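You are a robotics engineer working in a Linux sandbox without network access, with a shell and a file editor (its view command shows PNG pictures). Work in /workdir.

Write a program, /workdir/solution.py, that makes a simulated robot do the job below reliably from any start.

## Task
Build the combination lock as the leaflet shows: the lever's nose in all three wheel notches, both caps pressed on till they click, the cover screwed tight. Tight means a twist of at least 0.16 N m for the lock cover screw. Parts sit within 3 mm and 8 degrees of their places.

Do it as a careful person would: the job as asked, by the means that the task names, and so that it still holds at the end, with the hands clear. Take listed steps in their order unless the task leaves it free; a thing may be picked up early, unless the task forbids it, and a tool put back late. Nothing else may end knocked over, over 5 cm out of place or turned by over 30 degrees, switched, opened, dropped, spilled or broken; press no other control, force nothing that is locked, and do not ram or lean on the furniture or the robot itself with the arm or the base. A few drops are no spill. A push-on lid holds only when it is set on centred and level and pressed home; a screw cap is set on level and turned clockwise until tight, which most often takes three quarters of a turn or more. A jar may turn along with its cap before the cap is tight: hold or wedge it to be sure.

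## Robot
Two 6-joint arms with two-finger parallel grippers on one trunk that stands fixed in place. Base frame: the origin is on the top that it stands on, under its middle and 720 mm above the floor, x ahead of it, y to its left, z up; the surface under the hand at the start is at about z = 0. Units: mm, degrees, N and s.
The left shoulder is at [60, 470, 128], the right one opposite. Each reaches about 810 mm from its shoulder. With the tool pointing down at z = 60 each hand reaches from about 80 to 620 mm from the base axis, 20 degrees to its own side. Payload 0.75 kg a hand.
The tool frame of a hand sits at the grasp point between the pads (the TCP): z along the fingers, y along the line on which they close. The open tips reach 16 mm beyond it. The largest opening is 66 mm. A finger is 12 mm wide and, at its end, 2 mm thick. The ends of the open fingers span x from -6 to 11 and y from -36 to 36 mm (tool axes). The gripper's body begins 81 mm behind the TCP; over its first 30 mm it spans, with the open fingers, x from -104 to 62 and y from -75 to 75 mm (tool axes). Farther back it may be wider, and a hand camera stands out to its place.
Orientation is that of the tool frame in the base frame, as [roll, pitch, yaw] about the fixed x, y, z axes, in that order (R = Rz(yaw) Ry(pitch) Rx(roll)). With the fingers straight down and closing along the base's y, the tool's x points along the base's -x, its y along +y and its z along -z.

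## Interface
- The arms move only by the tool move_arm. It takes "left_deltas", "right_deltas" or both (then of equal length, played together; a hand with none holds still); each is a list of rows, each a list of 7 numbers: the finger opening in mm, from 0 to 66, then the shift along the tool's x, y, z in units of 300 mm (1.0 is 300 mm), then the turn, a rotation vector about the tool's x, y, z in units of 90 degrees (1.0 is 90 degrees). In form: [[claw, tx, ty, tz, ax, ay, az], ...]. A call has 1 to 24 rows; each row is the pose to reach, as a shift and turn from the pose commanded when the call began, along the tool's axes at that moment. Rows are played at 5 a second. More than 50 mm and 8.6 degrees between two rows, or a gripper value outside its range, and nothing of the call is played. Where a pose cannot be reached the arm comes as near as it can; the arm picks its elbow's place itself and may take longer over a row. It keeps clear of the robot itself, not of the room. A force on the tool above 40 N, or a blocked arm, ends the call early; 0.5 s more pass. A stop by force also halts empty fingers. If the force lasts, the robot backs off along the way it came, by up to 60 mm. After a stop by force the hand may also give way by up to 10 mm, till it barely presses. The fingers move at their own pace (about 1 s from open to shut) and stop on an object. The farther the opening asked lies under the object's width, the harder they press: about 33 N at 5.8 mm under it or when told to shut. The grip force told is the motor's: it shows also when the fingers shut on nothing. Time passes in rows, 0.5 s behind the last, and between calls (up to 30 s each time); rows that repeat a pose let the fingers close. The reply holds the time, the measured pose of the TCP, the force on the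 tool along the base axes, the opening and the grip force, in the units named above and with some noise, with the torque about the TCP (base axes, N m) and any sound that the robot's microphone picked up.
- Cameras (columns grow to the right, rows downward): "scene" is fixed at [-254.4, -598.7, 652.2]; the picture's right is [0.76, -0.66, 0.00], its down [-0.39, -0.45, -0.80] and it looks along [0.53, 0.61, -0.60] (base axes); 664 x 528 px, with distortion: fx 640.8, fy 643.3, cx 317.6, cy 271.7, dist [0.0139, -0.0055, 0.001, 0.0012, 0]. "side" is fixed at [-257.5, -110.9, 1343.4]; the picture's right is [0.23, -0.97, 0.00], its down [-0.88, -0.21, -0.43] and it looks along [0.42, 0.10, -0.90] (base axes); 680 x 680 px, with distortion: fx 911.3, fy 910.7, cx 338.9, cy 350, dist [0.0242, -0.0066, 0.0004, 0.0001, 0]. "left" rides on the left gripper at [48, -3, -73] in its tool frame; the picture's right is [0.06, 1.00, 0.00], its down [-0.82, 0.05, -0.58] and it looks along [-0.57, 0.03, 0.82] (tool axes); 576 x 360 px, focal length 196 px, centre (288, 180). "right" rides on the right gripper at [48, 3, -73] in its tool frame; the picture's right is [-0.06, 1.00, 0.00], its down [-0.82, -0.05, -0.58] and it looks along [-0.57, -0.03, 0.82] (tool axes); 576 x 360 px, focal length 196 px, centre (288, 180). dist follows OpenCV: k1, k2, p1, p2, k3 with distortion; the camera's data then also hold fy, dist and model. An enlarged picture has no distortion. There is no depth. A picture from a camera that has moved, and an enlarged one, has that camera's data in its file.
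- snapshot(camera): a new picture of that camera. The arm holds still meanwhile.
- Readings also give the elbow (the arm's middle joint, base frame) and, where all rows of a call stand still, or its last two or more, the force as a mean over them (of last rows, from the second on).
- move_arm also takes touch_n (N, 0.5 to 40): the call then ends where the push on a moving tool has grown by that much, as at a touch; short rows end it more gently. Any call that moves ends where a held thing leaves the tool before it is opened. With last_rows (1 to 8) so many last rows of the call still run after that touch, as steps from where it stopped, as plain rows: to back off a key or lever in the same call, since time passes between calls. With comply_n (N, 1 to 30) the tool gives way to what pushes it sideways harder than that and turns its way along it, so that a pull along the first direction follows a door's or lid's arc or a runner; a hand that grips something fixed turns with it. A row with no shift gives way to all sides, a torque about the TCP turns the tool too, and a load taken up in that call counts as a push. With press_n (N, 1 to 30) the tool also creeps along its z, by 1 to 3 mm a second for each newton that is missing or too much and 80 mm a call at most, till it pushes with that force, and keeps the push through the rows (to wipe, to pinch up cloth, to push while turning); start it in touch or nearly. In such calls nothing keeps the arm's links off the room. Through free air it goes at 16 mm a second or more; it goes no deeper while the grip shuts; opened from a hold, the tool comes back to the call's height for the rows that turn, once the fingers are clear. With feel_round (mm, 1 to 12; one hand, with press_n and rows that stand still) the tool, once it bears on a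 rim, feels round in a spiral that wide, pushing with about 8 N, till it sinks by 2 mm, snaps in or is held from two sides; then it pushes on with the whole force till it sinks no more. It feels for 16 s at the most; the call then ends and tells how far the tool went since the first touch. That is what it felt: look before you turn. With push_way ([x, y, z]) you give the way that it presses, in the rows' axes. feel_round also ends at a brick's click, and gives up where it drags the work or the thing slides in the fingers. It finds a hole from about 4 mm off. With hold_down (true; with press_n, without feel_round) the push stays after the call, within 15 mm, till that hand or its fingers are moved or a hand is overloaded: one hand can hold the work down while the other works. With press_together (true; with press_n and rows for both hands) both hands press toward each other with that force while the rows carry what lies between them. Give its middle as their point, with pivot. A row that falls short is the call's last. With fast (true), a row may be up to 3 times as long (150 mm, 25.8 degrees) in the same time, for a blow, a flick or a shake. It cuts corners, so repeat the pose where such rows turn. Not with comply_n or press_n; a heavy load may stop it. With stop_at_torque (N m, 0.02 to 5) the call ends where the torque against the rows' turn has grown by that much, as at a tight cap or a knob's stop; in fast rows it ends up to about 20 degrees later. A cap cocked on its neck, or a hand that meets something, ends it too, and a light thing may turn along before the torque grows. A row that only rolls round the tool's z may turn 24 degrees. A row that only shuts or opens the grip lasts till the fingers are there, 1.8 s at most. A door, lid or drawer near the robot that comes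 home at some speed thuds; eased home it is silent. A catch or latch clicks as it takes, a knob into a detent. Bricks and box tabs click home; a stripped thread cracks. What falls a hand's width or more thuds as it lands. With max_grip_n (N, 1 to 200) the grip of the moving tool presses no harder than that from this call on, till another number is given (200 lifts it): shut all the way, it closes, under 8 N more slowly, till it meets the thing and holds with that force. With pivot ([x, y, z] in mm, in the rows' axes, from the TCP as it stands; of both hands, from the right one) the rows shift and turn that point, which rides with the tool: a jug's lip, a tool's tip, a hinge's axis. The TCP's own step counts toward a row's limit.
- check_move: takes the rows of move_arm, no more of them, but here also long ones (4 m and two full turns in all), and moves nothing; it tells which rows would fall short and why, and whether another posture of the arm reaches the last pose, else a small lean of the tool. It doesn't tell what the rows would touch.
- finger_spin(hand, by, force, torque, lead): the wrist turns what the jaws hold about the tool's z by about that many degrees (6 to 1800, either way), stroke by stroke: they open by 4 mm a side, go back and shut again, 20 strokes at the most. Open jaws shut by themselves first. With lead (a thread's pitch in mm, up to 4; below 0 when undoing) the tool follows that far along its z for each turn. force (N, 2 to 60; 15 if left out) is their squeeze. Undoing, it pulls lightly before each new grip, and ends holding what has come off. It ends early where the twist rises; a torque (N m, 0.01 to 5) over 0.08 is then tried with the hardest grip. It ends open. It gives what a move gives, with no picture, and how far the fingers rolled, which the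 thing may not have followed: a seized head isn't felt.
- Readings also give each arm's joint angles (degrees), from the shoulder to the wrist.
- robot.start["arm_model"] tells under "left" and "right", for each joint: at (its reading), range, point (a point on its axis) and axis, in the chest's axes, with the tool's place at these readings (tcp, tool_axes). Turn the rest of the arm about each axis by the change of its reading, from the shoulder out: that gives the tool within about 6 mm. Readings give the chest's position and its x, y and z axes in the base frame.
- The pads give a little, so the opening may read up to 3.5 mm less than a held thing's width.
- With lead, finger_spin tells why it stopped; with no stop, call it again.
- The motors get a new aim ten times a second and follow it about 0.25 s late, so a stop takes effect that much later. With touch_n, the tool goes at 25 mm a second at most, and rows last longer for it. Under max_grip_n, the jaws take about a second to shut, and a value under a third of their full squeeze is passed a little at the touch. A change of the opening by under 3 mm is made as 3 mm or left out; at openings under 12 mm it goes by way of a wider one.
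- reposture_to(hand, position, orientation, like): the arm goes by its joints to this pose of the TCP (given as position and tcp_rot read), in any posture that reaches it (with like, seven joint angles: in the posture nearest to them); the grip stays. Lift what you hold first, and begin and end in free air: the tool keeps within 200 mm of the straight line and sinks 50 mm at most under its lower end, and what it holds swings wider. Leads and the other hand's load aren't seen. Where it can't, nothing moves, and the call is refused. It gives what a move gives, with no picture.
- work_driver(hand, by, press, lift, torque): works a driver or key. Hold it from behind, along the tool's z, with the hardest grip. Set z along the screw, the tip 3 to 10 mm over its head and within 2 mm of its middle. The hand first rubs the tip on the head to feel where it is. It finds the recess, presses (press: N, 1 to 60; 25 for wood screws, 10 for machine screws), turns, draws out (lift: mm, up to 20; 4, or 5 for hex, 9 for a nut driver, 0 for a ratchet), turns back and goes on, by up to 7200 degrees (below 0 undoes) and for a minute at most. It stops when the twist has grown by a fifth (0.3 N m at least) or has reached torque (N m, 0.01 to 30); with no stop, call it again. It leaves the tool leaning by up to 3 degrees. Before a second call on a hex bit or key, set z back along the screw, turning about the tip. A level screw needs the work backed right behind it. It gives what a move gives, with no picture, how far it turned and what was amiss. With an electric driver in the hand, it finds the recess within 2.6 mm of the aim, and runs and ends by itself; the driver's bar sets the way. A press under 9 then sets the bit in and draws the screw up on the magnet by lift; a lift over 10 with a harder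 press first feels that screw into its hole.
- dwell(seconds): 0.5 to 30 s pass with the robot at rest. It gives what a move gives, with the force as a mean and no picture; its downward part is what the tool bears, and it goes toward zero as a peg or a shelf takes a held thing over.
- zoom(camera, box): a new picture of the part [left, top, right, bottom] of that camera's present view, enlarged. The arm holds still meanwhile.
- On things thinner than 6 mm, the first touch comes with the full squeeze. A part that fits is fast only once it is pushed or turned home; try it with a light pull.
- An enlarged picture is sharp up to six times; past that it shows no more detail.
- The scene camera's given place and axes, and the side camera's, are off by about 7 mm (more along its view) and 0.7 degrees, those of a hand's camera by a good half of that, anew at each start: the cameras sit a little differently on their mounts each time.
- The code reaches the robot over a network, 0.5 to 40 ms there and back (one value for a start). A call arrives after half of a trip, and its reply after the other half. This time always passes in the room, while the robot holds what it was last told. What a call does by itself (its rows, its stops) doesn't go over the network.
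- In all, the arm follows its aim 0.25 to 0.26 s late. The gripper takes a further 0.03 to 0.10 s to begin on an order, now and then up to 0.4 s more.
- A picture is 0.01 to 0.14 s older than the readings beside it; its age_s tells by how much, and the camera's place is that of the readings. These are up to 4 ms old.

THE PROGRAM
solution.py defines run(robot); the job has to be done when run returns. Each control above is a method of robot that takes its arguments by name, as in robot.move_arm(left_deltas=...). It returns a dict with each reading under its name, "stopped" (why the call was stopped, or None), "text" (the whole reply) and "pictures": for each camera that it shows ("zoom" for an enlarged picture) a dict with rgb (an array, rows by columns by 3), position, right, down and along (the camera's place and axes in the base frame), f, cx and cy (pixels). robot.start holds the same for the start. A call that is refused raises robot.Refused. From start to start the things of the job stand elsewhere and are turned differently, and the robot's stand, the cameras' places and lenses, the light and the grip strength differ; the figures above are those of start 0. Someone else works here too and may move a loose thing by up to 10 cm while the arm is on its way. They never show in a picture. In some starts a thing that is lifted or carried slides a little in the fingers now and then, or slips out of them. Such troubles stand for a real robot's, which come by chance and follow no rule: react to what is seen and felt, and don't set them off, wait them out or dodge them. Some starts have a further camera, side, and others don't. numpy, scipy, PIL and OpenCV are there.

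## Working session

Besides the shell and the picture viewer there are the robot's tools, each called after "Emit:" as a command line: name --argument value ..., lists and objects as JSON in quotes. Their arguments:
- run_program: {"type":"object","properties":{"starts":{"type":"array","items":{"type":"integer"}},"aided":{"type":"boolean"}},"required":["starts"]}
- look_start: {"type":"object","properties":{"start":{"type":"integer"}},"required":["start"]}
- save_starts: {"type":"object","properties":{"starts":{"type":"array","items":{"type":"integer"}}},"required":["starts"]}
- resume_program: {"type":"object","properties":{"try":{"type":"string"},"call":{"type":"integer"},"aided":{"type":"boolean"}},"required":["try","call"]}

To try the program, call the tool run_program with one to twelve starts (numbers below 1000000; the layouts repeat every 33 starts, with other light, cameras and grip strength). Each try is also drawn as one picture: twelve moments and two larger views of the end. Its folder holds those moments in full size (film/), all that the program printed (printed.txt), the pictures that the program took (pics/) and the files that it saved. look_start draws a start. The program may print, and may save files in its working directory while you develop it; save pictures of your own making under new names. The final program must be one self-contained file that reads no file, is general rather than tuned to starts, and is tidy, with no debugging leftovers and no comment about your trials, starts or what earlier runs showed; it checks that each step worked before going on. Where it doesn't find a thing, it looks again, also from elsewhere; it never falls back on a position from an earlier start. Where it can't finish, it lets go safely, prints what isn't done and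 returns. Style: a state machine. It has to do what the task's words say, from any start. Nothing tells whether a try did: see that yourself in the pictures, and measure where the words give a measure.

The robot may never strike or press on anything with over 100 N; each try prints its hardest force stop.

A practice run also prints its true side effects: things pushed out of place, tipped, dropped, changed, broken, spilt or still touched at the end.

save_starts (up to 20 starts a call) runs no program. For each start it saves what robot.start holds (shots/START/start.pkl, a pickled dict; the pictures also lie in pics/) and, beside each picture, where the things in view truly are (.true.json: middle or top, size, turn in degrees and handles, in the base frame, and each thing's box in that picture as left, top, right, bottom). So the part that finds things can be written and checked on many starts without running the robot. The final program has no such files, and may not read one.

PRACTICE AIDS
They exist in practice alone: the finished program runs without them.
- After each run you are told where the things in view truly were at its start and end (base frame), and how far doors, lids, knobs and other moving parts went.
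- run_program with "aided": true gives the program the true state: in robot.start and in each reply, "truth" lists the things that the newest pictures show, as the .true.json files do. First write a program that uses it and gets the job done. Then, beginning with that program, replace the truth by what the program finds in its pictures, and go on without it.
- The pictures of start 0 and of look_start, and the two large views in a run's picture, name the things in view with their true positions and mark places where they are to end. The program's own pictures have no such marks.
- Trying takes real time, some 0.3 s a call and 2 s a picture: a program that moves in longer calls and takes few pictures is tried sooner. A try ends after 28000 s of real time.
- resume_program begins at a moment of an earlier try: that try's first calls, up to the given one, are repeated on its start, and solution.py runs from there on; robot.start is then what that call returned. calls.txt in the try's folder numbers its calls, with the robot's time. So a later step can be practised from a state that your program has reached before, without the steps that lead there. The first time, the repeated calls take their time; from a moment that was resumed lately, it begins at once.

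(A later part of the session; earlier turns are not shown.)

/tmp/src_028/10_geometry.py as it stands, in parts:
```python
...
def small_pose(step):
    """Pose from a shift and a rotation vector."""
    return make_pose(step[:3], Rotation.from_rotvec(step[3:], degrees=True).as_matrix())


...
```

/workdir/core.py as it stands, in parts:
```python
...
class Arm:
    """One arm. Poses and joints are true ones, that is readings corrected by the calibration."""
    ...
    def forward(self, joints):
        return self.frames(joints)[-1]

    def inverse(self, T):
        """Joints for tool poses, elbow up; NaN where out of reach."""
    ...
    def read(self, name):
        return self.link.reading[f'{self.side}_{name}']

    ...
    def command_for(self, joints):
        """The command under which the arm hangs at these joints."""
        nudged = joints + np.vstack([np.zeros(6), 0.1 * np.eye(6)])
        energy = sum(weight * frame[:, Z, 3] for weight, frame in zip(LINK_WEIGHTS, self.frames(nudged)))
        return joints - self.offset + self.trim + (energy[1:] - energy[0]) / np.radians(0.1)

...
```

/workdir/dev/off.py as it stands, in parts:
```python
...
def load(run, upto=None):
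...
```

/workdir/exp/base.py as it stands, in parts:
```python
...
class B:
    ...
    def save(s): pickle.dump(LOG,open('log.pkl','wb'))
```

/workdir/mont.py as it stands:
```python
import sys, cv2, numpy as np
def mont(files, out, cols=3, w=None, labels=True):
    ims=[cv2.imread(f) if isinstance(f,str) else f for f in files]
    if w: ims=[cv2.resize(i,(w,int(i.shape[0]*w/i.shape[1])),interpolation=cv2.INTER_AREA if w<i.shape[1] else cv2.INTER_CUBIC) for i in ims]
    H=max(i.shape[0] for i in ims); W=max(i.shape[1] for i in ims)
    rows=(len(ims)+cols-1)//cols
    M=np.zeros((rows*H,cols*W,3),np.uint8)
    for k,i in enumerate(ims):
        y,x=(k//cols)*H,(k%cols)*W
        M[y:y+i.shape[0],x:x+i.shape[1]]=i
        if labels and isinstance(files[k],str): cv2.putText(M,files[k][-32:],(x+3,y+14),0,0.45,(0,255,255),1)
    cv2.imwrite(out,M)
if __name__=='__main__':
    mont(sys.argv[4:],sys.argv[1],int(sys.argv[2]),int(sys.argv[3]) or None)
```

```bash
cd /workdir && sed -n '/== hand_over/,$p' runs/028_start16/notes.txt | grep -E "TIGHTEN|  in |lean|tip in hand|driver in hand|TROUBLE|in giver|== (hand|put|clear|survey|set)|>> " | cut -c1-200 | head -120
```

```text
[698] == hand_over screwdriver call 698 t 1387.1 real 2394 cpu 191
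[702]   driver in hand [-0.11  0.22  0.15 -0.31 -1.19 -0.09] 0.49
[705]   in giver [-0.21 -1.63 -1.   -0.9   0.85 -0.  ] 0.53
[716]   driver in hand [-4.5  -0.24  2.86 -0.13  2.08 -0.  ] 0.49
[716]   tip in hand [ 0.24  4.5  -2.86] head 0.77 [-0.48  0.41 -0.01]
[716]   lean 0.0
[719]   in [-0.37 -7.4   2.15] [-2.0, 0.5, 24.2]
[720]   >> move_arm stopped in row 19 (left hand): the torque grew by the amount asked; the commanded pose is now the measured one
[720] TIGHTEN True [-4.09 -3.4  -1.49] turned -68.7963754773439 stopped in row 19 (left hand): the torque grew by the amount asked; the commanded pose is now the measured one
[726]   driver in hand [-1.08  3.45  1.44  1.41  0.43  0.05] 0.46
[726]   tip in hand [-3.21  5.53 -4.33] head 0.77 [-0.03  0.19 -0.01]
[726]   lean 0.0
[730]   in [-0.3  -8.3   2.44] [-0.6, -1.8, 25.4]
[731]   >> move_arm stopped in row 21 (left hand): the torque grew by the amount asked; the commanded pose is now the measured one
[731] TIGHTEN True [-2.58 -2.79 -0.83] turned -78.6516080410054 stopped in row 21 (left hand): the torque grew by the amount asked; the commanded pose is now the measured one
[737]   driver in hand [-2.1   1.7   1.05  0.8   0.72  0.03] 0.51
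[737]   tip in hand [-4.88  7.58 -5.51] head 0.74 [-0.61  0.46 -0.01]
[737]   lean 0.0
[740]   in [ 2.32 -8.73  2.61] [-0.7, -2.4, 28.9]
[743] TIGHTEN False [ 8.71 -6.19 -1.95] turned -268.9980697443814 None
[750]   driver in hand [ 0.72 -3.06  0.99 -1.29 -0.34 -0.05] 0.57
[750]   tip in hand [-1.79  6.81 -6.34] head 0.72 [ 0.15  0.1  -0.01]
[750]   lean 0.0
[753]   in [ 2.96 -9.23  2.66] [-1.9, -1.9, 28.7]
[756] TIGHTEN False [  4.03   1.48 -12.32] turned -271.2036455655219 None
[763]   driver in hand [ 0.24  2.05 -7.8  -0.25 -0.05 -0.01] 0.37
[763]   tip in hand [-3.95  6.96  1.43] head 0.4 [ 0.17 -0.05  0.03]
[763]   lean 0.0
[768]   in [ 1.16  1.35 -9.88] [2.0, -1.5, 7.9]
[771] TIGHTEN False [  2.63   0.08 -10.49] turned -271.7261615010658 None
[778]   driver in hand [ 2.06 -9.98  3.15 -4.07 -1.   -0.15] 0.42
[778]   tip in hand [ 6.06  4.75 -1.52] head 0.74 [ 0.05 -0.1  -0.01]
[778]   lean 0.0
[780]   in [ 1.76 -0.3  -6.56] [-0.4, -0.7, 14.7]
[783] TIGHTEN False [-0.85 -4.37 -6.95] turned -275.23685873231835 None
[790]   driver in hand [ 3.3   5.    5.91  3.22 -1.45  0.01] 0.52
[790]   tip in hand [ 0.71  1.26 -7.  ] head 0.74 [-0.27  0.14 -0.02]
[790]   lean 0.0
[793]   in [ 4.66 -6.8   2.62] [0.0, -2.9, 28.7]
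[796] TIGHTEN False [ 9.4  -4.07 -1.8 ] turned -272.0168676331049 None
[803]   driver in hand [-2.61  0.91  0.93  0.42  1.14  0.01] 0.55
[803]   tip in hand [-0.21  3.86 -7.94] head 0.73 [-0.1   0.04 -0.02]
[803]   lean 0.0
[808]   in [ 4.63 -9.56  2.64] [-0.7, -1.5, 28.6]
[811] TIGHTEN False [  7.09   1.4  -10.94] turned -271.26407259576024 None
[818]   driver in hand [-0.43  0.18 -6.   -1.15  0.16 -0.03] 0.38
[818]   tip in hand [-0.41  4.45 -1.96] head 0.37 [ 0.51 -0.36  0.  ]
[818]   lean 0.0
[822]   in [ 0.89  0.3  -7.63] [0.6, -0.8, 12.4]
[825] TIGHTEN False [-0.35  1.78 -7.76] turned -273.3766732100256 None
[832]   driver in hand [ 1.47 -0.78 -1.17 -0.46 -0.65 -0.02] 0.4
[832]   tip in hand [ 0.4   3.02 -0.77] head 0.42 [-0.4   0.29  0.  ]
[832]   lean 0.0
[837]   in [ 0.34 -0.15 -8.75] [1.1, -0.3, 8.9]
[840] TIGHTEN False [ 0.46  2.17 -8.77] turned -273.82790532183583 None
[847]   driver in hand [ 0.27  9.29 -5.8   2.9  -0.1   0.04] 0.4
[847]   tip in hand [-8.74  2.85  5.28] head 0.27 [ 0.69 -1.78 -0.02]
[847]   lean 0.0
[851]   in [  0.34  -0.24 -14.86] [3.2, -3.5, 1.5]
[854] TIGHTEN False [  2.35   0.61 -11.1 ] turned -271.40844986815506 None
[861]   driver in hand [ 0.23 -1.34 -7.97 -0.39 -0.12 -0.  ] 0.39
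[861]   tip in hand [-7.6   2.75 13.28] head 0.23 [-0.04  0.27  0.01]
[861]   lean 0.0
[864]   in [  1.31   0.47 -11.42] [3.6, -3.5, 2.4]
[867] TIGHTEN False [  1.81   2.67 -11.18] turned -271.9336824705134 None
[874]   driver in hand [ 0.13  3.84 -6.73  1.25 -0.07  0.02] 0.41
[874]   tip in hand [-11.56   2.71  19.94] head 0.24 [0.25 0.53 0.01]
[874]   lean 0.0
[877]   in [ -0.39   0.38 -12.  ] [4.2, -4.7, 2.3]
[880] TIGHTEN False [  2.13   0.93 -12.85] turned -270.69769129170004 None
[887]   driver in hand [ 0.13 -5.16  5.18 -1.73 -0.03 -0.02] 0.37
[887]   tip in hand [-6.2   2.51 14.97] head 0.42 [-0.86  0.71 -0.02]
[887]   lean 0.0
[891]   in [  0.21   0.3  -12.14] [5.0, -4.4, 2.3]
[894] TIGHTEN False [  0.69   2.45 -11.35] turned -272.5414324813453 None
[895] TROUBLE aim_driver Trouble('too many tries to aim the screwdriver')
[895] == put_back screwdriver call 895 t 1921.0 real 3417 cpu 199
[901]   driver in hand [ 1.13 -3.11 -1.17 -1.3  -0.95 -0.  ] 0.38
[905]   in giver [-0.28  2.77  0.21  1.27 -0.19 -0.  ] 0.17
[911] TROUBLE put_back Trouble('the second hand did not get hold of the screwdriver')
[911] == clear screwdriver call 911 t 1951.5 real 3454 cpu 200
[948] == survey screwdriver call 948 t 2000.3 real 3501 cpu 200
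[1049] == set_down screwdriver call 1049 t 2217.6 real 3699 cpu 228
[1063] == hand_over screwdriver call 1063 t 2251.6 real 3736 cpu 229
[1067]   driver in hand [-0.19  1.82  0.1   0.22 -1.16  0.07] 0.48
[1070]   in giver [-0.77 -4.66 -1.04 -1.84  1.07  0.  ] 0.49
[1082]   driver in hand [-3.11 -1.01  2.17 -0.07  1.33 -0.  ] 0.55
[1082]   tip in hand [ 1.01  3.11 -2.17] head 0.7 [-0.09  0.09 -0.01]
[1082]   lean 0.0
[1085]   in [ 5.83 -7.69  2.87] [2.1, -2.9, 28.2]
[1088] TIGHTEN False [ 8.16 -0.79 -1.6 ] turned -271.2658366570161 None
[1095]   driver in hand [-4.14 -1.5   1.3  -0.57  1.73 -0.02] 0.58
[1095]   tip in hand [ 2.51  7.22 -3.57] head 0.67 [ 0.33 -0.04 -0.02]
[1095]   lean 0.0
[1099]   in [ 4.16 -8.56  3.01] [0.1, -2.9, 30.9]
[1102] TIGHTEN False [ 7.29 -2.75 -1.73] turned -272.2820875821077 None
[1109]   driver in hand [-1.2  -2.61  1.2  -1.07  0.46 -0.05] 0.52
[1109]   tip in hand [ 5.1   8.36 -4.86] head 0.72 [ 0.01  0.03 -0.01]
[1109]   lean 0.0
[1113]   in [ 3.06 -7.02  3.3 ] [-2.1, -2.2, 25.8]
[1116] TIGHTEN False [ 8.84 -7.96 -0.93] turned -272.9905159133799 None
[1123]   driver in hand [ 0.22  0.66  0.71  0.3  -0.11  0.01] 0.51
[1123]   tip in hand [ 4.43  8.1  -5.54] head 0.76 [-0.02  0.26 -0.  ]
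[1123]   lean 0.0
[1127]   in [ 3.   -9.36  2.9 ] [-0.7, -2.7, 30.6]
[1130] TIGHTEN False [ 8.13 -8.96 -1.47] turned -273.0465326547645 None
[1137]   driver in hand [ 1.86 -1.77  1.06 -0.83 -0.77 -0.05] 0.51
[1137]   tip in hand [ 6.17  6.18 -6.53] head 0.73 [ 0.05 -0.29 -0.02]
[1137]   lean 0.0
[1141]   in [ 3.28 -6.68  3.24] [-1.2, -0.9, 28.7]
[1143]   >> move_arm stopped in row 16 (left hand): the torque grew by the amount asked; the commanded pose is now the measured one
[1143] TIGHTEN True [ 6.1  -0.7  -0.68] turned -157.1705061474185 stopped in row 16 (left hand): the torque grew by the amount asked; the commanded pose is now the measured one
[1150]   driver in hand [ 0.93  0.06  1.1   0.09 -0.41 -0.01] 0.52
[1150]   tip in hand [ 6.07  5.19 -7.57] head 0.75 [ 0.08  0.03 -0.01]
[1150]   lean 0.0
[1153]   in [ 2.74 -6.27  2.75] [-2.3, -2.7, 30.6]
[1154]   >> move_arm stopped in row 15 (left hand): the torque grew by the amount asked; the commanded pose is now the measured one
[1154] TIGHTEN True [-3.54 -4.64 -0.2 ] turned -51.197573284494894 stopped in row 15 (left hand): the torque grew by the amount asked; the commanded pose is now the measured one
[1160]   driver in hand [ 0.43  1.7   0.54  0.85 -0.2   0.03] 0.52
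[1160]   tip in hand [ 4.36  4.74 -8.03] head 0.74 [ 0.01  0.24 -0.01]
```

```bash
cd /workdir && for s in 1 8 9 20 22; do echo "--- $s"; sed -n '/== hand_over/,$p' runs/028_start$s/notes.txt | grep -E "TIGHTEN|  in \[|lean|TROUBLE|in giver" | cut -c1-150; done
```

```text
--- 1
[793]   in giver [-0.03 -2.68 -0.51 -0.42  1.6   0.  ] 0.46
[804]   lean 0.0
[807]   in [ 0.71 -1.2   0.02] [4.6, -11.0, 11.5]
[808] TIGHTEN True [-0.79 -1.38 -0.74] turned -70.8362118542672 stopped in row 20 (left hand): the torque grew by the amount asked; the commanded pose
[814]   lean 0.0
[816]   in [-0.73 -1.65 -1.12] [3.5, -4.8, 11.1]
[817] TIGHTEN True [-1.81 -1.35 -2.09] turned -72.26036692802762 stopped in row 20 (left hand): the torque grew by the amount asked; the commanded pos
[826]   in giver [-1.15  1.41  0.36  0.26  0.42 -0.  ] 0.38
--- 8
[651]   in giver [-2.05 -3.35 -0.43 -1.58  2.47  0.  ] 0.47
[662]   lean 0.0
[664]   in [-1.75 -0.29  1.63] [0.7, -7.3, 12.0]
[667] TIGHTEN False [ 1.34 -1.51 -0.7 ] turned -270.2977758698887 None
[674]   lean 0.0
[677]   in [-1.33 -1.41  1.21] [1.8, -10.4, 12.4]
[678] TIGHTEN True [ 0.36 -3.34 -0.4 ] turned -51.490039851362894 stopped in row 15 (left hand): the torque grew by the amount asked; the commanded po
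[684]   lean 0.0
[687]   in [ 0.4  -1.68  2.15] [1.3, -3.9, 13.3]
[689] TIGHTEN True [ 1.67 -3.19 -1.75] turned -137.05586451299718 stopped in row 12 (left hand): the torque grew by the amount asked; the commanded po
[699]   in giver [ 0.08  1.1   2.58  0.71 -1.32 -0.  ] 0.5
--- 9
[670]   in giver [-2.62 -1.76 -0.31 -1.03  2.07 -0.  ] 0.48
[681]   lean 0.0
[686]   in [ 0.72 -0.48  0.04] [4.4, -11.4, 9.5]
[687] TIGHTEN True [-0.86 -0.32 -0.88] turned -91.0542367486861 stopped in row 24 (left hand): the torque grew by the amount asked; the commanded pose
[693]   lean 0.0
[698]   in [-0.96 -1.41  0.77] [4.3, -3.7, 11.3]
[699] TIGHTEN True [-1.27  0.06 -0.54] turned -78.01776616613957 stopped in row 22 (left hand): the torque grew by the amount asked; the commanded pos
[709]   in giver [ 1.81  3.29  0.68  0.84 -1.46  0.  ] 0.55
--- 20
[736]   in giver [ 3.11  0.26 -1.25 -0.08  0.81  0.  ] 0.43
[747]   lean 0.0
[751]   in [-0.1  1.3 -3.2] [4.9, -11.8, 9.5]
[754] TIGHTEN False [ 5.45  0.83 -3.49] turned -271.0348932296873 None
[761]   lean 0.9999999999999002
[764]   in [ 0.67 -1.17 -0.89] [5.1, -10.9, 10.8]
[765] TIGHTEN True [-1.09 -0.67 -2.08] turned -71.93729218656073 stopped in row 20 (left hand): the torque grew by the amount asked; the commanded pos
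[771]   lean 0.0
[773]   in [-0.46 -1.04 -0.41] [3.4, -5.4, 10.1]
[774] TIGHTEN True [-2.   -0.14 -1.5 ] turned -70.76259167135795 stopped in row 20 (left hand): the torque grew by the amount asked; the commanded pos
[783]   in giver [-1.39  3.73  2.41  1.29 -0.53 -0.  ] 0.56
--- 22
[635]   in giver [ 1.23 -2.23 -1.12 -1.72  0.36  0.  ] 0.47
[646]   lean 0.0
[648]   in [-0.42 -2.06  1.22] [3.7, -9.6, 10.8]
[649] TIGHTEN True [-1.36 -0.29  0.33] turned -69.06975129514217 stopped in row 19 (left hand): the torque grew by the amount asked; the commanded pos
[655]   lean 0.0
[657]   in [-0.07 -2.9   3.32] [2.2, -2.3, 13.3]
[660] TIGHTEN False [ 5.9  -2.23 -3.78] turned -270.59927217211583 None
[667]   lean 0.0
[669]   in [ 0.15 -1.23  4.51] [1.7, -2.3, 13.5]
[672] TIGHTEN False [ 1.88  1.66 -6.08] turned -254.12365730470984 stopped in row 17 (left hand): the held thing left the tool; the commanded pose is 
[672] TROUBLE tighten Trouble('the screwdriver is not in the fingers')
[772] TROUBLE survey IndexError('list index out of range')
[893]   in giver [-1.53 -0.57 -0.78 -0.59  1.63  0.  ] 0.44
[904]   lean 0.0
[907]   in [-0.18 -1.24  2.7 ] [0.6, -2.5, 12.9]
[908] TIGHTEN True [-1.65 -1.73 -0.73] turned -72.35972292467086 stopped in row 21 (left hand): the torque grew by the amount asked; the commanded pos
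[917]   in giver [ 0.19  0.74  0.52  0.9  -1.36 -0.  ] 0.67
```

```bash
cd /workdir && cat src/10_geometry.py | head -70; cat > /tmp/a2.py <<'E'
from dev.ctx import *
rows=[]
for s in (1,8,9,16,20,22,3,19):
    R=Run(f'028_start{s}')
    for n in R.states:
        job=R.job(n)
        if job.move is None: continue
        arm=job.arm
        if not arm.in_step: continue
        cmd=arm.command.copy()
        for i in range(n+1,min(n+25,len(R.L))):
            name,kw,r=R.L[i]
            if name=='zoom': continue
            if name!='move_arm' or r['stopped'] or i in R.states: break
            k=arm.side+'_deltas'
            if k not in kw: continue
            st=np.array(kw[k][-1][1:])*([300]*3+[90]*3)
            cmd=arm.inverse(arm.forward(cmd)@small_pose(st))
            job.link.reading=r
            arm.trim=np.zeros(6)
            q=arm.joints; lag=cmd-arm.command_for(q)
            T=arm.forward(q+np.vstack([np.zeros(6),0.01*np.eye(6)]))
            J=np.array([np.r_[(t[:3,3]-T[0,:3,3]), Rotation.from_matrix(t[:3,:3]@T[0,:3,:3].T).as_rotvec()] for t in T[1:]])/np.radians(0.01)
            tau=J@np.r_[arm.read('wrist_force'),1000*np.array(arm.read('torque'))]
            rows.append((s,i,*lag,*tau))
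rows=np.array(rows); print(len(rows)); np.save('/tmp/lag.npy',rows)
for j in range(6):
    x,y=rows[:,8+j],rows[:,2+j]; ok=np.isfinite(x+y)&(abs(y)<8)
    a,b=np.polyfit(x[ok],y[ok],1); print(j+1,'deg per Nm %.3f'%(a*1000),'b %.2f'%b,'res %.2f'%np.std(y[ok]-a*x[ok]-b),'range',np.percentile(x[ok],[1,50,99])/1000)
E
./py -W ignore /tmp/a2.py
```

```text
# ---------------------------------------------------------------- geometry

def rot(axis, degrees):
    """Turn about a coordinate axis; an array of angles gives an array of poses."""
    angle = np.radians(degrees)
    T = np.zeros(np.shape(angle) + (4, 4))
    i, j = (axis + 1) % 3, (axis + 2) % 3
    T[..., axis, axis] = T[..., 3, 3] = 1
    T[..., i, i] = T[..., j, j] = np.cos(angle)
    T[..., j, i], T[..., i, j] = np.sin(angle), -np.sin(angle)
    return T


def shift(x=0.0, y=0.0, z=0.0):
    offset = np.stack(np.broadcast_arrays(x, y, z), -1)
    T = np.tile(np.eye(4), offset.shape[:-1] + (1, 1))
    T[..., :3, 3] = offset
    return T


def make_pose(position, matrix):
    T = shift(*position)
    T[:3, :3] = Rotation.from_matrix(matrix).as_matrix()
    return T


def small_pose(step):
    """Pose from a shift and a rotation vector."""
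    return make_pose(step[:3], Rotation.from_rotvec(step[3:], degrees=True).as_matrix())


def pose_step(T):
    """Shift and rotation vector of a pose."""
    turn = Rotation.from_matrix(T[..., :3, :3]).as_rotvec(degrees=True)
    return np.concatenate([T[..., :3, 3], turn], -1)


def apply(T, points):
    return np.asarray(points) @ np.swapaxes(T[..., :3, :3], -1, -2) + T[..., None, :3, 3].reshape(
        T.shape[:-2] + (1,) * (np.ndim(points) - 1) + (3,))


def unit(vectors):
    return vectors / np.maximum(norm(vectors, axis=-1, keepdims=True), 1e-9)


def angle_between(a, b):
    return np.degrees(np.arccos(np.clip(np.sum(unit(a) * unit(b), -1), -1, 1)))


def wrap(degrees):
    return (degrees + 180) % 360 - 180


def heading(vector):
    return np.degrees(np.arctan2(vector[..., Y], vector[..., X]))


def grid(*axes):
    """All combinations of the given values, one flat array for each axis."""
    return [a.ravel().astype(float) for a in np.meshgrid(*axes, indexing='ij')]


inv, norm = np.linalg.inv, np.linalg.norm
DOWN = rot(Y, 180)


5677
1 deg per Nm -0.301 b 0.07 res 0.20 range [-1.12 -0.08  0.8 ]
2 deg per Nm -0.198 b 0.19 res 0.39 range [-6.64 -1.03  2.91]
3 deg per Nm -0.175 b 0.13 res 0.34 range [-4.81 -0.95  3.67]
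4 deg per Nm -0.166 b 0.05 res 0.19 range [-0.54 -0.05  0.55]
5 deg per Nm -0.019 b -0.12 res 0.30 range [-2.81 -0.08  2.65]
6 deg per Nm -2.837 b -0.03 res 0.23 range [-0.16 -0.03  0.14]
```

```bash
cd /workdir && cat > /tmp/a3.py <<'E'
import numpy as np
np.set_printoptions(precision=2,suppress=True,linewidth=200)
r=np.load('/tmp/lag.npy')
for s,i in ((16,718),(16,719),(16,1085),(1,806),(1,807),(8,664),(9,686),(20,751),(22,648)):
    for x in r[(r[:,0]==s)&(r[:,1]==i)][:1]: print(s,i,x[2:8],x[8:]/1000)
big=r[r[:,9]<-4000]
for j in range(6):
    x,y=big[:,8+j],big[:,2+j]; print(j+1, np.polyfit(x,y,1)*[1000,1], x.min(), x.max())
E
./py /tmp/a3.py; grep -E "^\[(71[0-9]|720)\]" runs/028_start16/notes.txt | cut -c1-200; ls runs/028_start16/film | head -20
```

```text
16 718 [0.12 0.19 0.2  0.37 0.02 0.07] [-0.35 -0.1  -0.78 -0.3  -0.39 -0.04]
16 719 [-0.34  1.73  1.74 -0.49 -0.7   0.12] [ 0.57 -7.59 -6.58  0.27  0.67 -0.12]
16 1085 [-0.28  1.82  1.84 -0.39 -0.32  0.17] [ 0.42 -7.66 -8.95  0.32 -0.47 -0.04]
1 806 [ 0.19 -1.25  1.12  0.4  -0.54  0.25] [-0.03 -0.24 -3.17 -0.1  -3.56 -0.12]
1 807 [-0.05 -0.11  1.46  0.15 -0.78  0.2 ] [-0.09 -4.33 -4.64 -0.1  -2.22 -0.03]
8 664 [-0.04  0.65  0.36 -0.36 -0.41 -0.23] [ 0.58 -4.41 -4.03  0.55 -0.89  0.1 ]
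9 686 [ 0.13  0.5   0.23 -0.2   0.04 -0.16] [ 0.05 -3.4  -4.17 -0.01 -2.35  0.08]
20 751 [-0.14 -0.09  0.67  0.26 -0.56 -0.19] [-0.08 -3.17 -4.1  -0.12 -2.28  0.03]
22 648 [-0.16  0.34  0.87  0.06 -0.32  0.18] [ 0.11 -4.19 -4.35 -0.01 -1.95 -0.06]
1 [-0.29  0.01] -2034.2611739285815 1661.5314192870453
2 [-0.2  -0.08] -8543.20059510421 -4011.703262930833
3 [-0.16  0.2 ] -9395.635254856954 -1090.2804779761864
4 [-0.39 -0.02] -1237.6148317069003 1243.630225665376
5 [-0.21 -0.68] -2498.5120343836134 2644.587931744761
6 [-2.54 -0.06] -263.68272658288555 234.1013699125318
[712] == aim_driver screwdriver call 712 t 1417.8 real 2433 cpu 192
[714]   land [-1.3   0.8  -1.63] [ 0.16 -0.18  0.51 -0.09 -0.2   0.18]
[716]   fit 186 DRIVER [-0.04  0.81 -2.6  -2.06  0.13  0.  ] score 0.49 n 267
[716]   fit 187 DRIVER [-1.3   0.96  1.06 -1.98 -0.49 -0.01] score 0.39 n 275
[716]   fit 188 DRIVER [ 0.05  0.81  3.   -2.07  0.12  0.  ] score 0.49 n 267
[716]   fit 189 DRIVER [ 0.05  0.01 -0.18 -0.02 -0.    0.  ] score 0.49 n 267
[716]   driver in hand [-4.5  -0.24  2.86 -0.13  2.08 -0.  ] 0.49
[716]   fit 190 SCREW [-0.48  0.41 -0.01 -0.   -0.    0.  ] score 0.77 n 119
[716]   tip in hand [ 0.24  4.5  -2.86] head 0.77 [-0.48  0.41 -0.01]
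[716] == tighten screwdriver call 716 t 1425.1 real 2444 cpu 192
[716]   lean 0.0
[717]   land [ 0.08 -0.28  1.36] [-0.11 -0.12 -0.13  0.22 -0.02 -0.12]
[718]   land [ 0.28 -0.21 -0.22] [ 0.14  0.05 -0.01 -0.26 -0.05  0.23]
[719]   in [-0.37 -7.4   2.15] [-2.0, 0.5, 24.2]
[720]   >> move_arm stopped in row 19 (left hand): the torque grew by the amount asked; the commanded pose is now the measured one
[720] TIGHTEN True [-4.09 -3.4  -1.49] turned -68.7963754773439 stopped in row 19 (left hand): the torque grew by the amount asked; the commanded pose is now the measured one
00_0s.png
01_56s.png
02_111s.png
03_259s.png
04_400s.png
05_625s.png
06_879s.png
07_1091s.png
08_1367s.png
09_1876s.png
10_2320s.png
11_2824s.png
```

```bash
cd /workdir
grep -E "fit [0-9]+ DRIVER" runs/028_start16/notes.txt | awk '{print $1,$3,$(NF-2)}' | tr '\n' ';' | cut -c1-1500; cd runs/028_start16; python3 ../../mont.py /tmp/m.png 4 400 ov189.jpg ov199.jpg ov209.jpg ov214.jpg ov219.jpg ov224.jpg ov239.jpg ov249.jpg ov254.jpg ov259.jpg ov260.jpg ov190.jpg
```

```text
[681] 177 0.60;[691] 178 0.61;[691] 179 0.61;[695] 180 0.61;[702] 181 0.49;[702] 182 0.50;[702] 183 0.49;[702] 184 0.50;[705] 185 0.53;[716] 186 0.49;[716] 187 0.39;[716] 188 0.49;[716] 189 0.49;[726] 191 0.46;[726] 192 0.38;[726] 193 0.47;[726] 194 0.47;[737] 196 0.51;[737] 197 0.48;[737] 198 0.51;[737] 199 0.52;[750] 201 0.57;[750] 202 0.51;[750] 203 0.57;[750] 204 0.57;[763] 206 0.34;[763] 207 0.37;[763] 208 0.35;[763] 209 0.35;[778] 211 0.34;[778] 212 0.35;[778] 213 0.42;[778] 214 0.44;[790] 216 0.48;[790] 217 0.35;[790] 218 0.52;[790] 219 0.52;[803] 221 0.55;[803] 222 0.50;[803] 223 0.55;[803] 224 0.55;[818] 226 0.38;[818] 227 0.40;[818] 228 0.38;[818] 229 0.39;[832] 231 0.40;[832] 232 0.40;[832] 233 0.39;[832] 234 0.40;[847] 236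 0.37;[847] 237 0.40;[847] 238 0.37;[847] 239 0.37;[861] 241 0.36;[861] 242 0.39;[861] 243 0.35;[861] 244 0.40;[874] 246 0.41;[874] 247 0.37;[874] 248 0.37;[874] 249 0.43;[887] 251 0.33;[887] 252 0.34;[887] 253 0.37;[887] 254 0.37;[901] 256 0.38;[901] 257 0.38;[901] 258 0.40;[901] 259 0.37;[905] 260 0.17;[1040] 261 0.10;[1044] 262 0.61;[1056] 263 0.60;[1056] 264 0.59;[1060] 265 0.60;[1067] 266 0.48;[1067] 267 0.48;[1067] 268 0.47;[1067] 269 0.52;[1070] 270 0.49;[1082] 271 0.55;[1082] 272 0.43;[1082] 273 0.56;[1082] 274 0.55;[1095] 276 0.58;[1095] 277 0.50;[1095] 278 0.58;[1095] 279 0.58;[1109] 281 0.52;[1109] 282 0.46;[1109] 283 0.52;[1109] 284 0.53;[1123] 286 0.51;[1123] 287 0.45;[1123] 288 0.51;[1123] 289 0.51;[1137] 291 0.51;[1137] 292 0.44;[1
```

View /tmp/m.png

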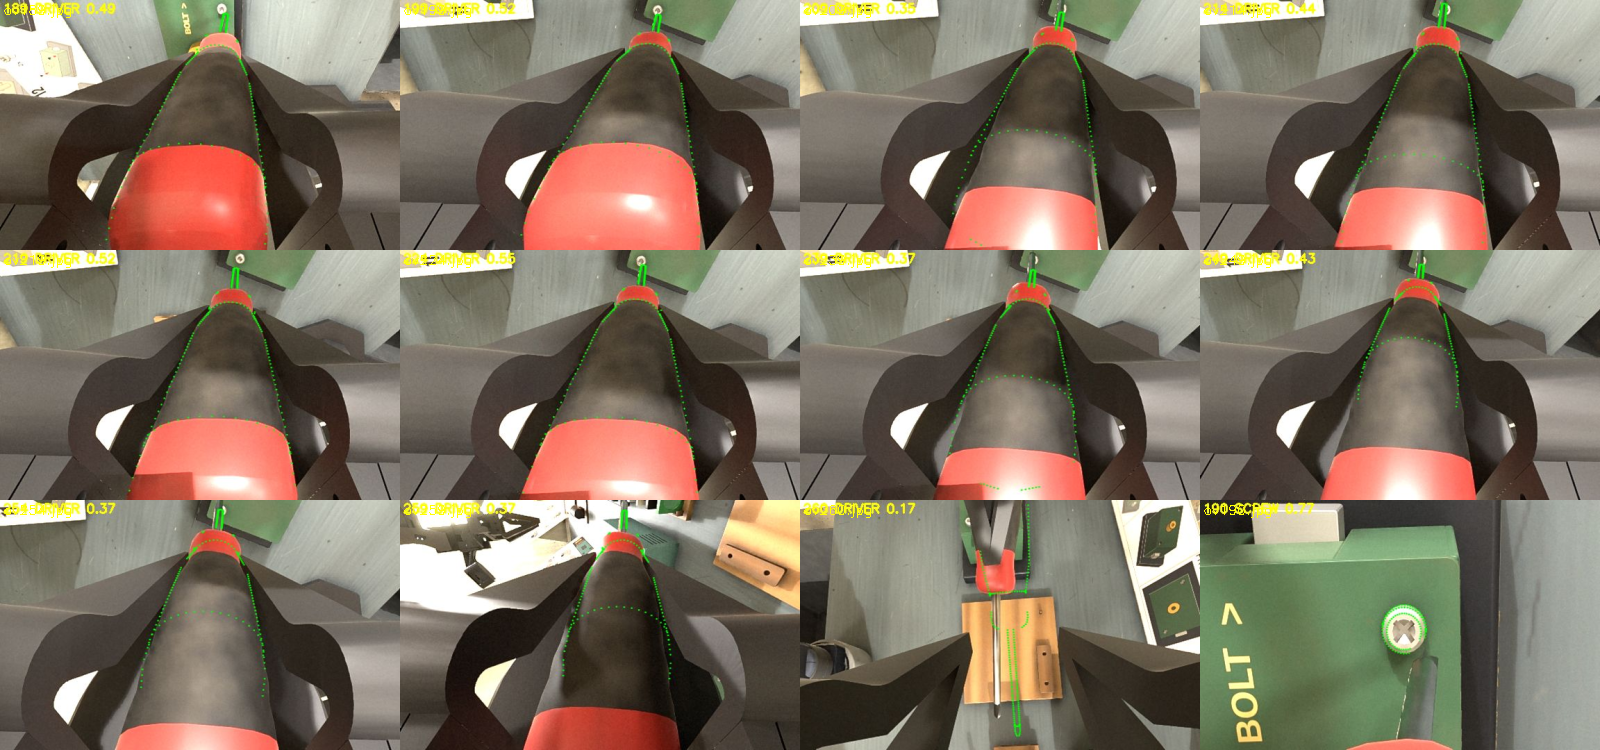

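```bash
cd /workdir && grep -B14 -A3 -E "CLOSER.* 0\.0 False" runs/028_start1/notes.txt | grep -v "land" | cut -c1-260; echo ------; grep -B22 -A3 -E "CLOSER.* 0\.0 False" runs/028_start16/notes.txt | grep -v land | cut -c1-260; echo -----; grep -A22 "IndexError" runs/028_start22/notes.txt | cut -c1-200 | head -40
```

```text
[306]   fit 89 BOLT [-0.01  0.84 -2.04  0.58 -0.19  0.18] score 0.70 n 272
[306]   fit 90 BOLT [-0.11  0.8  -5.78  0.55 -0.18  0.12] score 0.70 n 271
[306] SEATED bolt [-1.04  0.11  1.78  0.18  0.57  0.19] [0.71, 0.7, 0.7]
[306]   fit 91 BOLT [ 0.51  1.14  0.01  0.    0.   -0.2 ] score 0.58 n 272
[306] BOLT [-1.14  0.5   0.01 -0.    0.   -0.2 ]
[306] == choose bolt call 306 t 536.2 real 967 cpu 90
[306] RSS 341
[306] == plan lever call 306 t 536.2 real 967 cpu 90
[306] PLAN lever right 4.2 final tilts [0, 0] [74. 23. 99. -0. 58. 27.] [ 67.  44.  55.  -0.  81. -24.] pt [ 3.5  0.  21.8]
[306] == approach lever call 306 t 536.2 real 967 cpu 90
[309]   fit 92 LEVER [-0.11 -1.35 -0.02  0.   -0.    0.44] score 0.01 n 218
[309] AT lever 0.01 218
[309] == look_closer lever call 309 t 542.4 real 974 cpu 90
[316] CLOSER lever [180. -54.] 3 0.0 False
[316] == plan lever call 316 t 554.5 real 987 cpu 92
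[316] == look_closer lever call 316 t 554.5 real 987 cpu 92
[322] CLOSER lever [178. -57.] 3 0.0 False
[322] == plan lever call 322 t 568.1 real 999 cpu 93
[322] == look_closer lever call 322 t 568.1 real 999 cpu 93
[322] TROUBLE look_closer Trouble('the lever is not to be seen')
------
[300]   fit 94 LEVER_CAP [-1.54  0.01  0.07 -0.   -0.05 -0.  ] score 0.49 n 186
[300]   hollow 0.12 flipped 0.49 -0.0
[300] == grasp lever cap call 300 t 536.7 real 1015 cpu 93
[303]   grip 14.8 32.7 miss [ 1.  0. -1.]
[304] == set_down lever cap call 304 t 544.9 real 1021 cpu 93
[310]   fit 95 LEVER_CAP [-0.78 -0.1  -0.02 -0.06  0.1   0.43] score 0.58 n 164
[310]   fit 96 LEVER_CAP [-0.78 -0.1  -0.02 -0.06  0.11  0.44] score 0.58 n 164
[310] DOWN lever cap 0.58
[310] == choose lever cap call 310 t 553.6 real 1030 cpu 93
[310] RSS 344
[310] == plan lever cap call 310 t 553.6 real 1030 cpu 93
[310] PLAN lever cap right 11.0 [ 90.  -80.    1.5] tilts [35, 55] [70. 44. 71. 22. 94. 36.] [  66.   41.   88.   39.   93. -142.] pt [ 8.82  0.   15.03]
[312] == approach lever cap call 312 t 562.4 real 1040 cpu 96
[315]   fit 97 LEVER_CAP [ 0.45 -1.07 -0.01 -0.    0.    0.24] score 0.01 n 160
[315] AT lever cap 0.01 160
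[315]   fit 98 LEVER_CAP [-1.65 -1.2   0.01  0.   -0.   -0.02] score 0.01 n 191
[315]   hollow 0.0 flipped 0.01 -0.0
[315] == look_closer lever cap call 315 t 568.5 real 1045 cpu 96
[322] CLOSER lever cap [129. -40.] 3 0.0 False
[322] == plan lever cap call 322 t 584.1 real 1058 cpu 96
[322] == look_closer lever cap call 322 t 584.1 real 1058 cpu 96
[322] TROUBLE look_closer Trouble('the lever cap is not to be seen')
-----
[772] TROUBLE survey IndexError('list index out of range')
[772] Traceback (most recent call last):
  File "solution.py", line 1780, in run
    state = state()
  File "solution.py", line 1837, in survey
    self.bench.take_stock(Survey(views))
    ~~~~~~~~~~~~~~~~~~~~~^^^^^^^^^^^^^^^
  File "solution.py", line 1494, in take_stock
    self.confirm(thing, survey.views)
    ~~~~~~~~~~~~^^^^^^^^^^^^^^^^^^^^^
  File "solution.py", line 1481, in confirm
    found = fit(thing.shape, thing.pose, views, (3, 3, 0.7, 0.1, 0.1, 2), 3, others=others)
  File "solution.py", line 2234, in fit
    v = views[0]; im = np.clip(v.rgb[..., ::-1] * min(2., 110 / np.median(v.rgb)), 0, 255).astype('uint8').copy()
        ~~~~~^^^
IndexError: list index out of range

[772] == clear screwdriver call 772 t 1540.3 real 2933 cpu 303
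[776] == survey screwdriver call 776 t 1562.3 real 2947 cpu 303
[776] RSS 433
[868] CAL 0.3036605621619839 [array([ 0.76,  0.17, -0.27, -2.42,  0.12, -1.13]), array([-0.14, -0.12, -0.32,  0.39,  0.36, -0.52])]
[868]   fit 207 DRIVER [ 0.16 -0.47  0.01  0.    0.   -0.01] score 0.05 n 8
[868] FOUND screwdriver [(132, 224, 0.75, 0.55)] [ 231.59  275.44   14.21  112.18   27.59 -111.56]
[868] == choose screwdriver call 868 t 1733.4 real 3128 cpu 329
[868] RSS 433
[868] == plan screwdriver call 868 t 1733.4 real 3128 cpu 329
[868] PLAN screwdriver left 14.0 [180.48 -27.44  10.02] tilts [14, 17] [ 62.  -3. 139.  19.  45.  76.] [78. 30. 88.  5. 77. 16.] pt [-105.17    0.    -20.3 ]
[868] == approach screwdriver call 868 t 1733.4 real 3128 cpu 330
[870]   land [-0.98 -0.11 -1.16] [ 0.22  0.23  0.03  0.   -0.08  0.02]
[871]   fit 208 DRIVER [ 0.15  0.04 -0.15 -0.07  0.13  0.29] score 0.61 n 232
[871] AT screwdriver 0.61 232
[871] == grasp screwdriver call 871 t 1760.0 real 3146 cpu 330
[872]   land [ 0.12 -0.08  0.35] [-0.12  0.07 -0.15  0.1   0.29 -0.41]
[873]   grip 26.0 21.9 miss [0.1  0.   0.19]
[874] == set_down screwdriver call 874 t 1766.1 real 3152 cpu 330
[876]   land [-0.3  -0.83 -0.62] [ 0.08  0.12 -0.11 -0.03 -0.11  0.23]
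[880]   fit 209 DRIVER [ 0.62  1.92 -0.23 -0.16 -0.09 -0.55] score 0.54 n 248
[880]   fit 210 DRIVER [ 0.6   1.94 -0.23 -0.16 -0.09 -0.55] score 0.54 n 248
```

```bash
cd /workdir && cat src/40_shape.py
```

```text
# ---------------------------------------------------------------- shapes and how they are fitted to pictures

class Shape:
    """A rigid thing as convex solids, fixed edges and round walls whose outline depends on the view."""

    def __init__(self, spacing):
        self.spacing, self.edges, self.walls, self.solids = spacing, [], [], []

    def along(self, length):
        count = int(np.clip(np.ceil(length / self.spacing), 2, 48))
        return (np.arange(count)[:, None] + 0.5) / count

    def lines(self, *corners):
        for a, b in zip(np.array(corners, float), np.array(corners[1:], float)):
            points = a + self.along(norm(b - a)) * (b - a)
            self.edges.append(np.c_[points, np.tile(unit(b - a), (len(points), 1))])
        return self

    def ring(self, radius, z, at=(0, 0), gap=0.0):
        """A level circle, open by `gap` degrees to either side of the x axis."""
        angle = np.radians(gap + (360 - 2 * gap) * self.along(max(2 * np.pi * radius, 16 * self.spacing)))
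        cos, sin, zero = np.cos(angle), np.sin(angle), 0 * angle
        self.edges.append(np.c_[at[0] + radius * cos, at[1] + radius * sin, z + zero, -sin, cos, zero])
        return self

    def box(self, xs, ys, zs, rounding=0.0):
        """A block; rounded edges show a little inside its corners."""
        low, high = np.array([xs, ys, zs], float).T + [[0.3 * rounding], [-0.3 * rounding]]
        self.solids.append(np.array(list(product(*zip(low, high)))))
        for axis, corner in product(range(3), self.solids[-1]):
            if corner[axis] == low[axis]:
                step = np.eye(3)[axis]
                self.lines(corner + rounding * step, corner + (high[axis] - low[axis] - rounding) * step)
        return self

    def lathe(self, *profile, at=(0, 0), gap=0.0, smooth=False):
        """A round body through (radius, height) points, from the bottom up; a smooth one shows no rims."""
        around = np.radians(np.arange(0, 360, 22.5))
        rims = [np.c_[at[0] + r * np.cos(around), at[1] + r * np.sin(around), z + 0 * around] for r, z in profile]
        self.solids.append(np.vstack(rims))
        for (r0, z0), (r1, z1) in zip(profile, profile[1:]):
            for t in self.along(np.hypot(r1 - r0, z1 - z0))[:, 0]:
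                self.walls.append([*at, r0 + t * (r1 - r0), z0 + t * (z1 - z0), (r1 - r0) / (z1 - z0)])
        for radius, z in () if smooth else profile:
            self.ring(radius, z, at, gap)
        return self

    @cached_property
    def corners(self):
        return np.vstack(self.solids)

    @cached_property
    def skin(self):
        """Points spread over its surface."""
        return np.vstack([self.corners, self.outline(np.array([1e3, 0, 0]))[0][::4]])

    @cached_property
    def middle(self):
        return (self.corners.min(0) + self.corners.max(0)) / 2

    @cached_property
    def radius(self):
        return norm(self.corners - self.middle, axis=1).max()

    @cached_property
    def flip(self):
        return shift(z=2 * self.middle[Z]) @ rot(X, 180)

    @cached_property
    def breadth(self):
        return np.ptp(self.corners, axis=0)[:2].min()

    @cached_property
    def grain(self):
        """The step in which its place is searched."""
        return max(1.3, min(self.radius / 14, self.breadth / 10))

    @cached_property
    def faces(self):
        return [np.unique(ConvexHull(solid).equations.round(4), axis=0) for solid in self.solids]

    def outline(self, eye):
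        """Points and directions of all edges as seen from `eye`, hidden ones included."""
        edges = list(self.edges)
        if self.walls:
            x, y, radius, z, slope = np.array(self.walls).T
            cosine = (radius + slope * (eye[Z] - z)) / np.hypot(eye[X] - x, eye[Y] - y)
            seen = abs(cosine) < 0.97
            for side in (-1, 1):
                angle = np.arctan2(eye[Y] - y, eye[X] - x) + side * np.arccos(np.clip(cosine, -1, 1))
                cos, sin = np.cos(angle), np.sin(angle)
                edges.append(np.c_[x + radius * cos, y + radius * sin, z, slope * cos, slope * sin, 1 + 0 * z][seen])
        edges = np.vstack(edges)
        return edges[:, :3], unit(edges[:, 3:])

    def hides(self, points, eye, margin):
        """Which points the solids, grown by `margin`, hide from `eye`."""
        hidden = np.zeros(len(points), bool)
        for faces in self.faces:
            start = faces[:, :3] @ points.T + faces[:, 3:] - margin
            rise = faces[:, :3] @ eye[:, None] + faces[:, 3:] - margin - start
            cross = -start / np.where(rise == 0, 1e-9, rise)
            enter = np.where(rise < 0, cross, 0).max(0)
            hidden |= np.maximum(enter, 0) < np.where(rise >= 0, cross, 1).min(0)
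        return hidden


FINGER_SECTIONS = np.array([  # z, x from, x to, inner face, outer face
    [15.8, -1.1, 8.8, -0.3, 1.1], [-25, -16.5, 16.5, 4.0, 19.5], [-52, -27, 27, 7.0, 27], [-72, -27, 27, 7.0, 27]])
FINGER_TIP, PAD_MIDDLE = 15.8, 3.5
HOUSING = [((-22, 22), (-73, 73), (-102, -72)), ((-118, -56), (-32, 32), (-142, -89)),
           ((38, 63), (-22, 22), (-96, -70)), ((-56, 40), (-38, 38), (-215, -80))]


def finger_corners(width, side):
    return np.array([[[x, side * (width / 2 + y), z] for x, y in ((x0, y0), (x1, y0), (x1, y1), (x0, y1))]
                     for z, x0, x1, y0, y1 in FINGER_SECTIONS])


@lru_cache(maxsize=None)
def finger_shape(width):
    shape = Shape(1.5)
    for side in (-1, 1):
        sections = finger_corners(width, side)
        shape.solids += [np.vstack(sections[:2]), np.vstack(sections[1:])]
        shape.lines(*sections[0], sections[0, 0])
        for tip, knuckle in zip(*sections[:2]):
            shape.lines(tip, knuckle)
    return shape


def seen_edges(shape, pose, view, others=()):
    """The edge samples of a placed shape that a view shows: points, pixels, normals and pixels per mm."""
    eye = apply(inv(pose), view.eye)
    points, tangents = shape.outline(eye)
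    keep = view.inside(view.project(apply(pose, points))[0], 4)
    keep[keep] = ~shape.hides(points[keep], eye, -0.08)
    points, tangents = apply(pose, points[keep]), tangents[keep] @ pose[:3, :3].T
    keep = np.ones(len(points), bool)
    for other, place in [*others, view.fingers]:
        if other is not shape:
            keep[keep] = ~other.hides(apply(inv(place), points[keep]), apply(inv(place), view.eye), 0.4)
    pixels, depth = view.project(points[keep])
    along = view.project(points[keep] + 0.1 * tangents[keep])[0] - pixels
    return points[keep], pixels, unit(along)[:, ::-1] * [1, -1], view.focal / depth


@lru_cache(maxsize=12)
def log_picture(view, level):
    if level:
        return cv2.pyrDown(log_picture(view, level - 1))
    return cv2.GaussianBlur(np.log(view.rgb.astype(np.float32) + 15), (0, 0), 0.8)


def sample(image, pixels):
    flat = pixels.reshape(len(pixels), -1, 2).astype(np.float32)
    values = cv2.remap(image, flat, None, cv2.INTER_LINEAR, borderMode=cv2.BORDER_REPLICATE)
    return values.reshape(pixels.shape[:-1] + image.shape[2:])


def edge_strength(across, along):
    """0 to 1, from the changes of log colour across and along an expected edge."""
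    contrast = np.maximum(np.sqrt(np.maximum((across ** 2).sum(-1) - 3 * (along ** 2).sum(-1), 0)) - 0.015, 0)
    return contrast / (contrast + 0.1)


def find_edges(view, pixels, normals, reach):
    """Offsets along the normals to edges within about `reach` pixels, and how strong these are."""
    level = int(np.clip(np.ceil(np.log2(np.median(reach) / 3.2)), 0, 4))
    taps = np.arange(-10, 11)
    tangents = normals[:, ::-1] * [-1, 1]
    spots = (pixels[:, None, None] / 2 ** level + taps[:, None, None] * normals[:, None, None]
             + np.array([-1, 0, 1])[:, None] * tangents[:, None, None])
    strip = sample(log_picture(view, level), spots)
    strength = edge_strength((strip[:, 2:] - strip[:, :-2]).mean(2), strip[:, 1:-1, 2] - strip[:, 1:-1, 0])
    before, peak, after = strength[:, :-2], strength[:, 1:-1], strength[:, 2:]
    offset = (taps[2:-2] + (before - after) / np.minimum(2 * (before + after - 2 * peak), -1e-6)) * 2 ** level
    weight = np.where((peak > before) & (peak >= after), peak * np.exp(-0.5 * (offset / reach[:, None]) ** 2), 0)
    return (weight ** 2 * offset).sum(1) / ((weight ** 2).sum(1) + 1e-9), weight.max(1)


@dataclass
class Fit:
    pose: np.ndarray
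    score: float = 0.0
    seen: int = 0


def fit(shape, pose, views, spread, reach, axes=np.eye(4), others=(), slack=0.3):
    """Fit a shape's pose to the edges in some views.

    `spread` is how far each shift and turn along `axes` may go, `reach` how far off the edges may be
    at first, and `slack` how far the views may disagree. The score is the share of edges found.
    """
    frame = make_pose(apply(pose, shape.middle), axes[:3, :3])
    state = np.zeros(6 + 2 * len(views))
    stiffness = 1 / np.r_[spread, np.full(2 * len(views), slack if len(views) > 1 else 1e-3)] ** 2
    for blur in np.geomspace(reach, 0.3, 4 + int(2 * np.log2(max(reach / 0.3, 1)))).tolist() + [0.3]:
        placed = frame @ small_pose(state[:6]) @ inv(frame) @ pose
        normal, pull, found = np.diag(stiffness), -stiffness * state, []
        for i, view in enumerate(views):
            points, pixels, normals, scale = seen_edges(shape, placed, view, others)
            if len(points) < 6:
                continue
            drift = slice(6 + 2 * i, 8 + 2 * i)
            width = np.hypot(blur * scale, 0.8)
            offset, strength = find_edges(view, pixels + scale[:, None] * state[drift], normals, width)
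            lean = ((pixels - view.centre) * normals).sum(1) / view.focal
            push = np.c_[normals, -lean] @ view.pose[:3, :3].T @ frame[:3, :3]
            slopes = np.zeros((len(points), len(state)))
            slopes[:, :3], slopes[:, drift] = push, normals
            slopes[:, 3:6] = np.radians(np.cross(apply(inv(frame), points) - state[:3], push))
            weight = strength * (scale / width) ** 2 * min(1.0, 60 / len(points))
            normal += slopes.T @ (weight[:, None] * slopes)
            pull += slopes.T @ (weight * offset / scale)
            found.append(strength)
        state += np.linalg.solve(normal, pull)
    found = np.concatenate(found + [np.zeros(1)])
    return Fit(frame @ small_pose(state[:6]) @ inv(frame) @ pose, float(found.mean()), len(found) - 1)


def centre_on_fingers(arm, views):
    """Correct the place of a hand camera by where it sees its own fingertips."""
    own = [view for view in views if view.arm is arm]
    fits = [fit(*view.fingers, [view], [2] * 3 + [0.01] * 3, 2.0) for view in own]
    error = np.median([apply(inv(view.tool), found.pose[:3, 3]) for view, found in zip(own, fits)], 0)
    arm.mount = shift(*-error) @ arm.mount
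    for view in own:
        view.update()


def calibrate(arms, views):
    """Find the joint offsets and camera mounts; gives the median error in pixels."""
    tracks = feature_tracks(views)
    adjust_bundle(arms, views, tracks, np.geomspace(40, 0.6, 13).tolist() + [0.6] * 3, [2, 2] + [0.01] * 4, 6.0)
    for arm in arms:
        centre_on_fingers(arm, views)
    return adjust_bundle(arms, views, tracks, [1.5, 1] + [0.6] * 6, [2, 2, 1.2, 0.25, 0.25, 0.01], 0.1)
```

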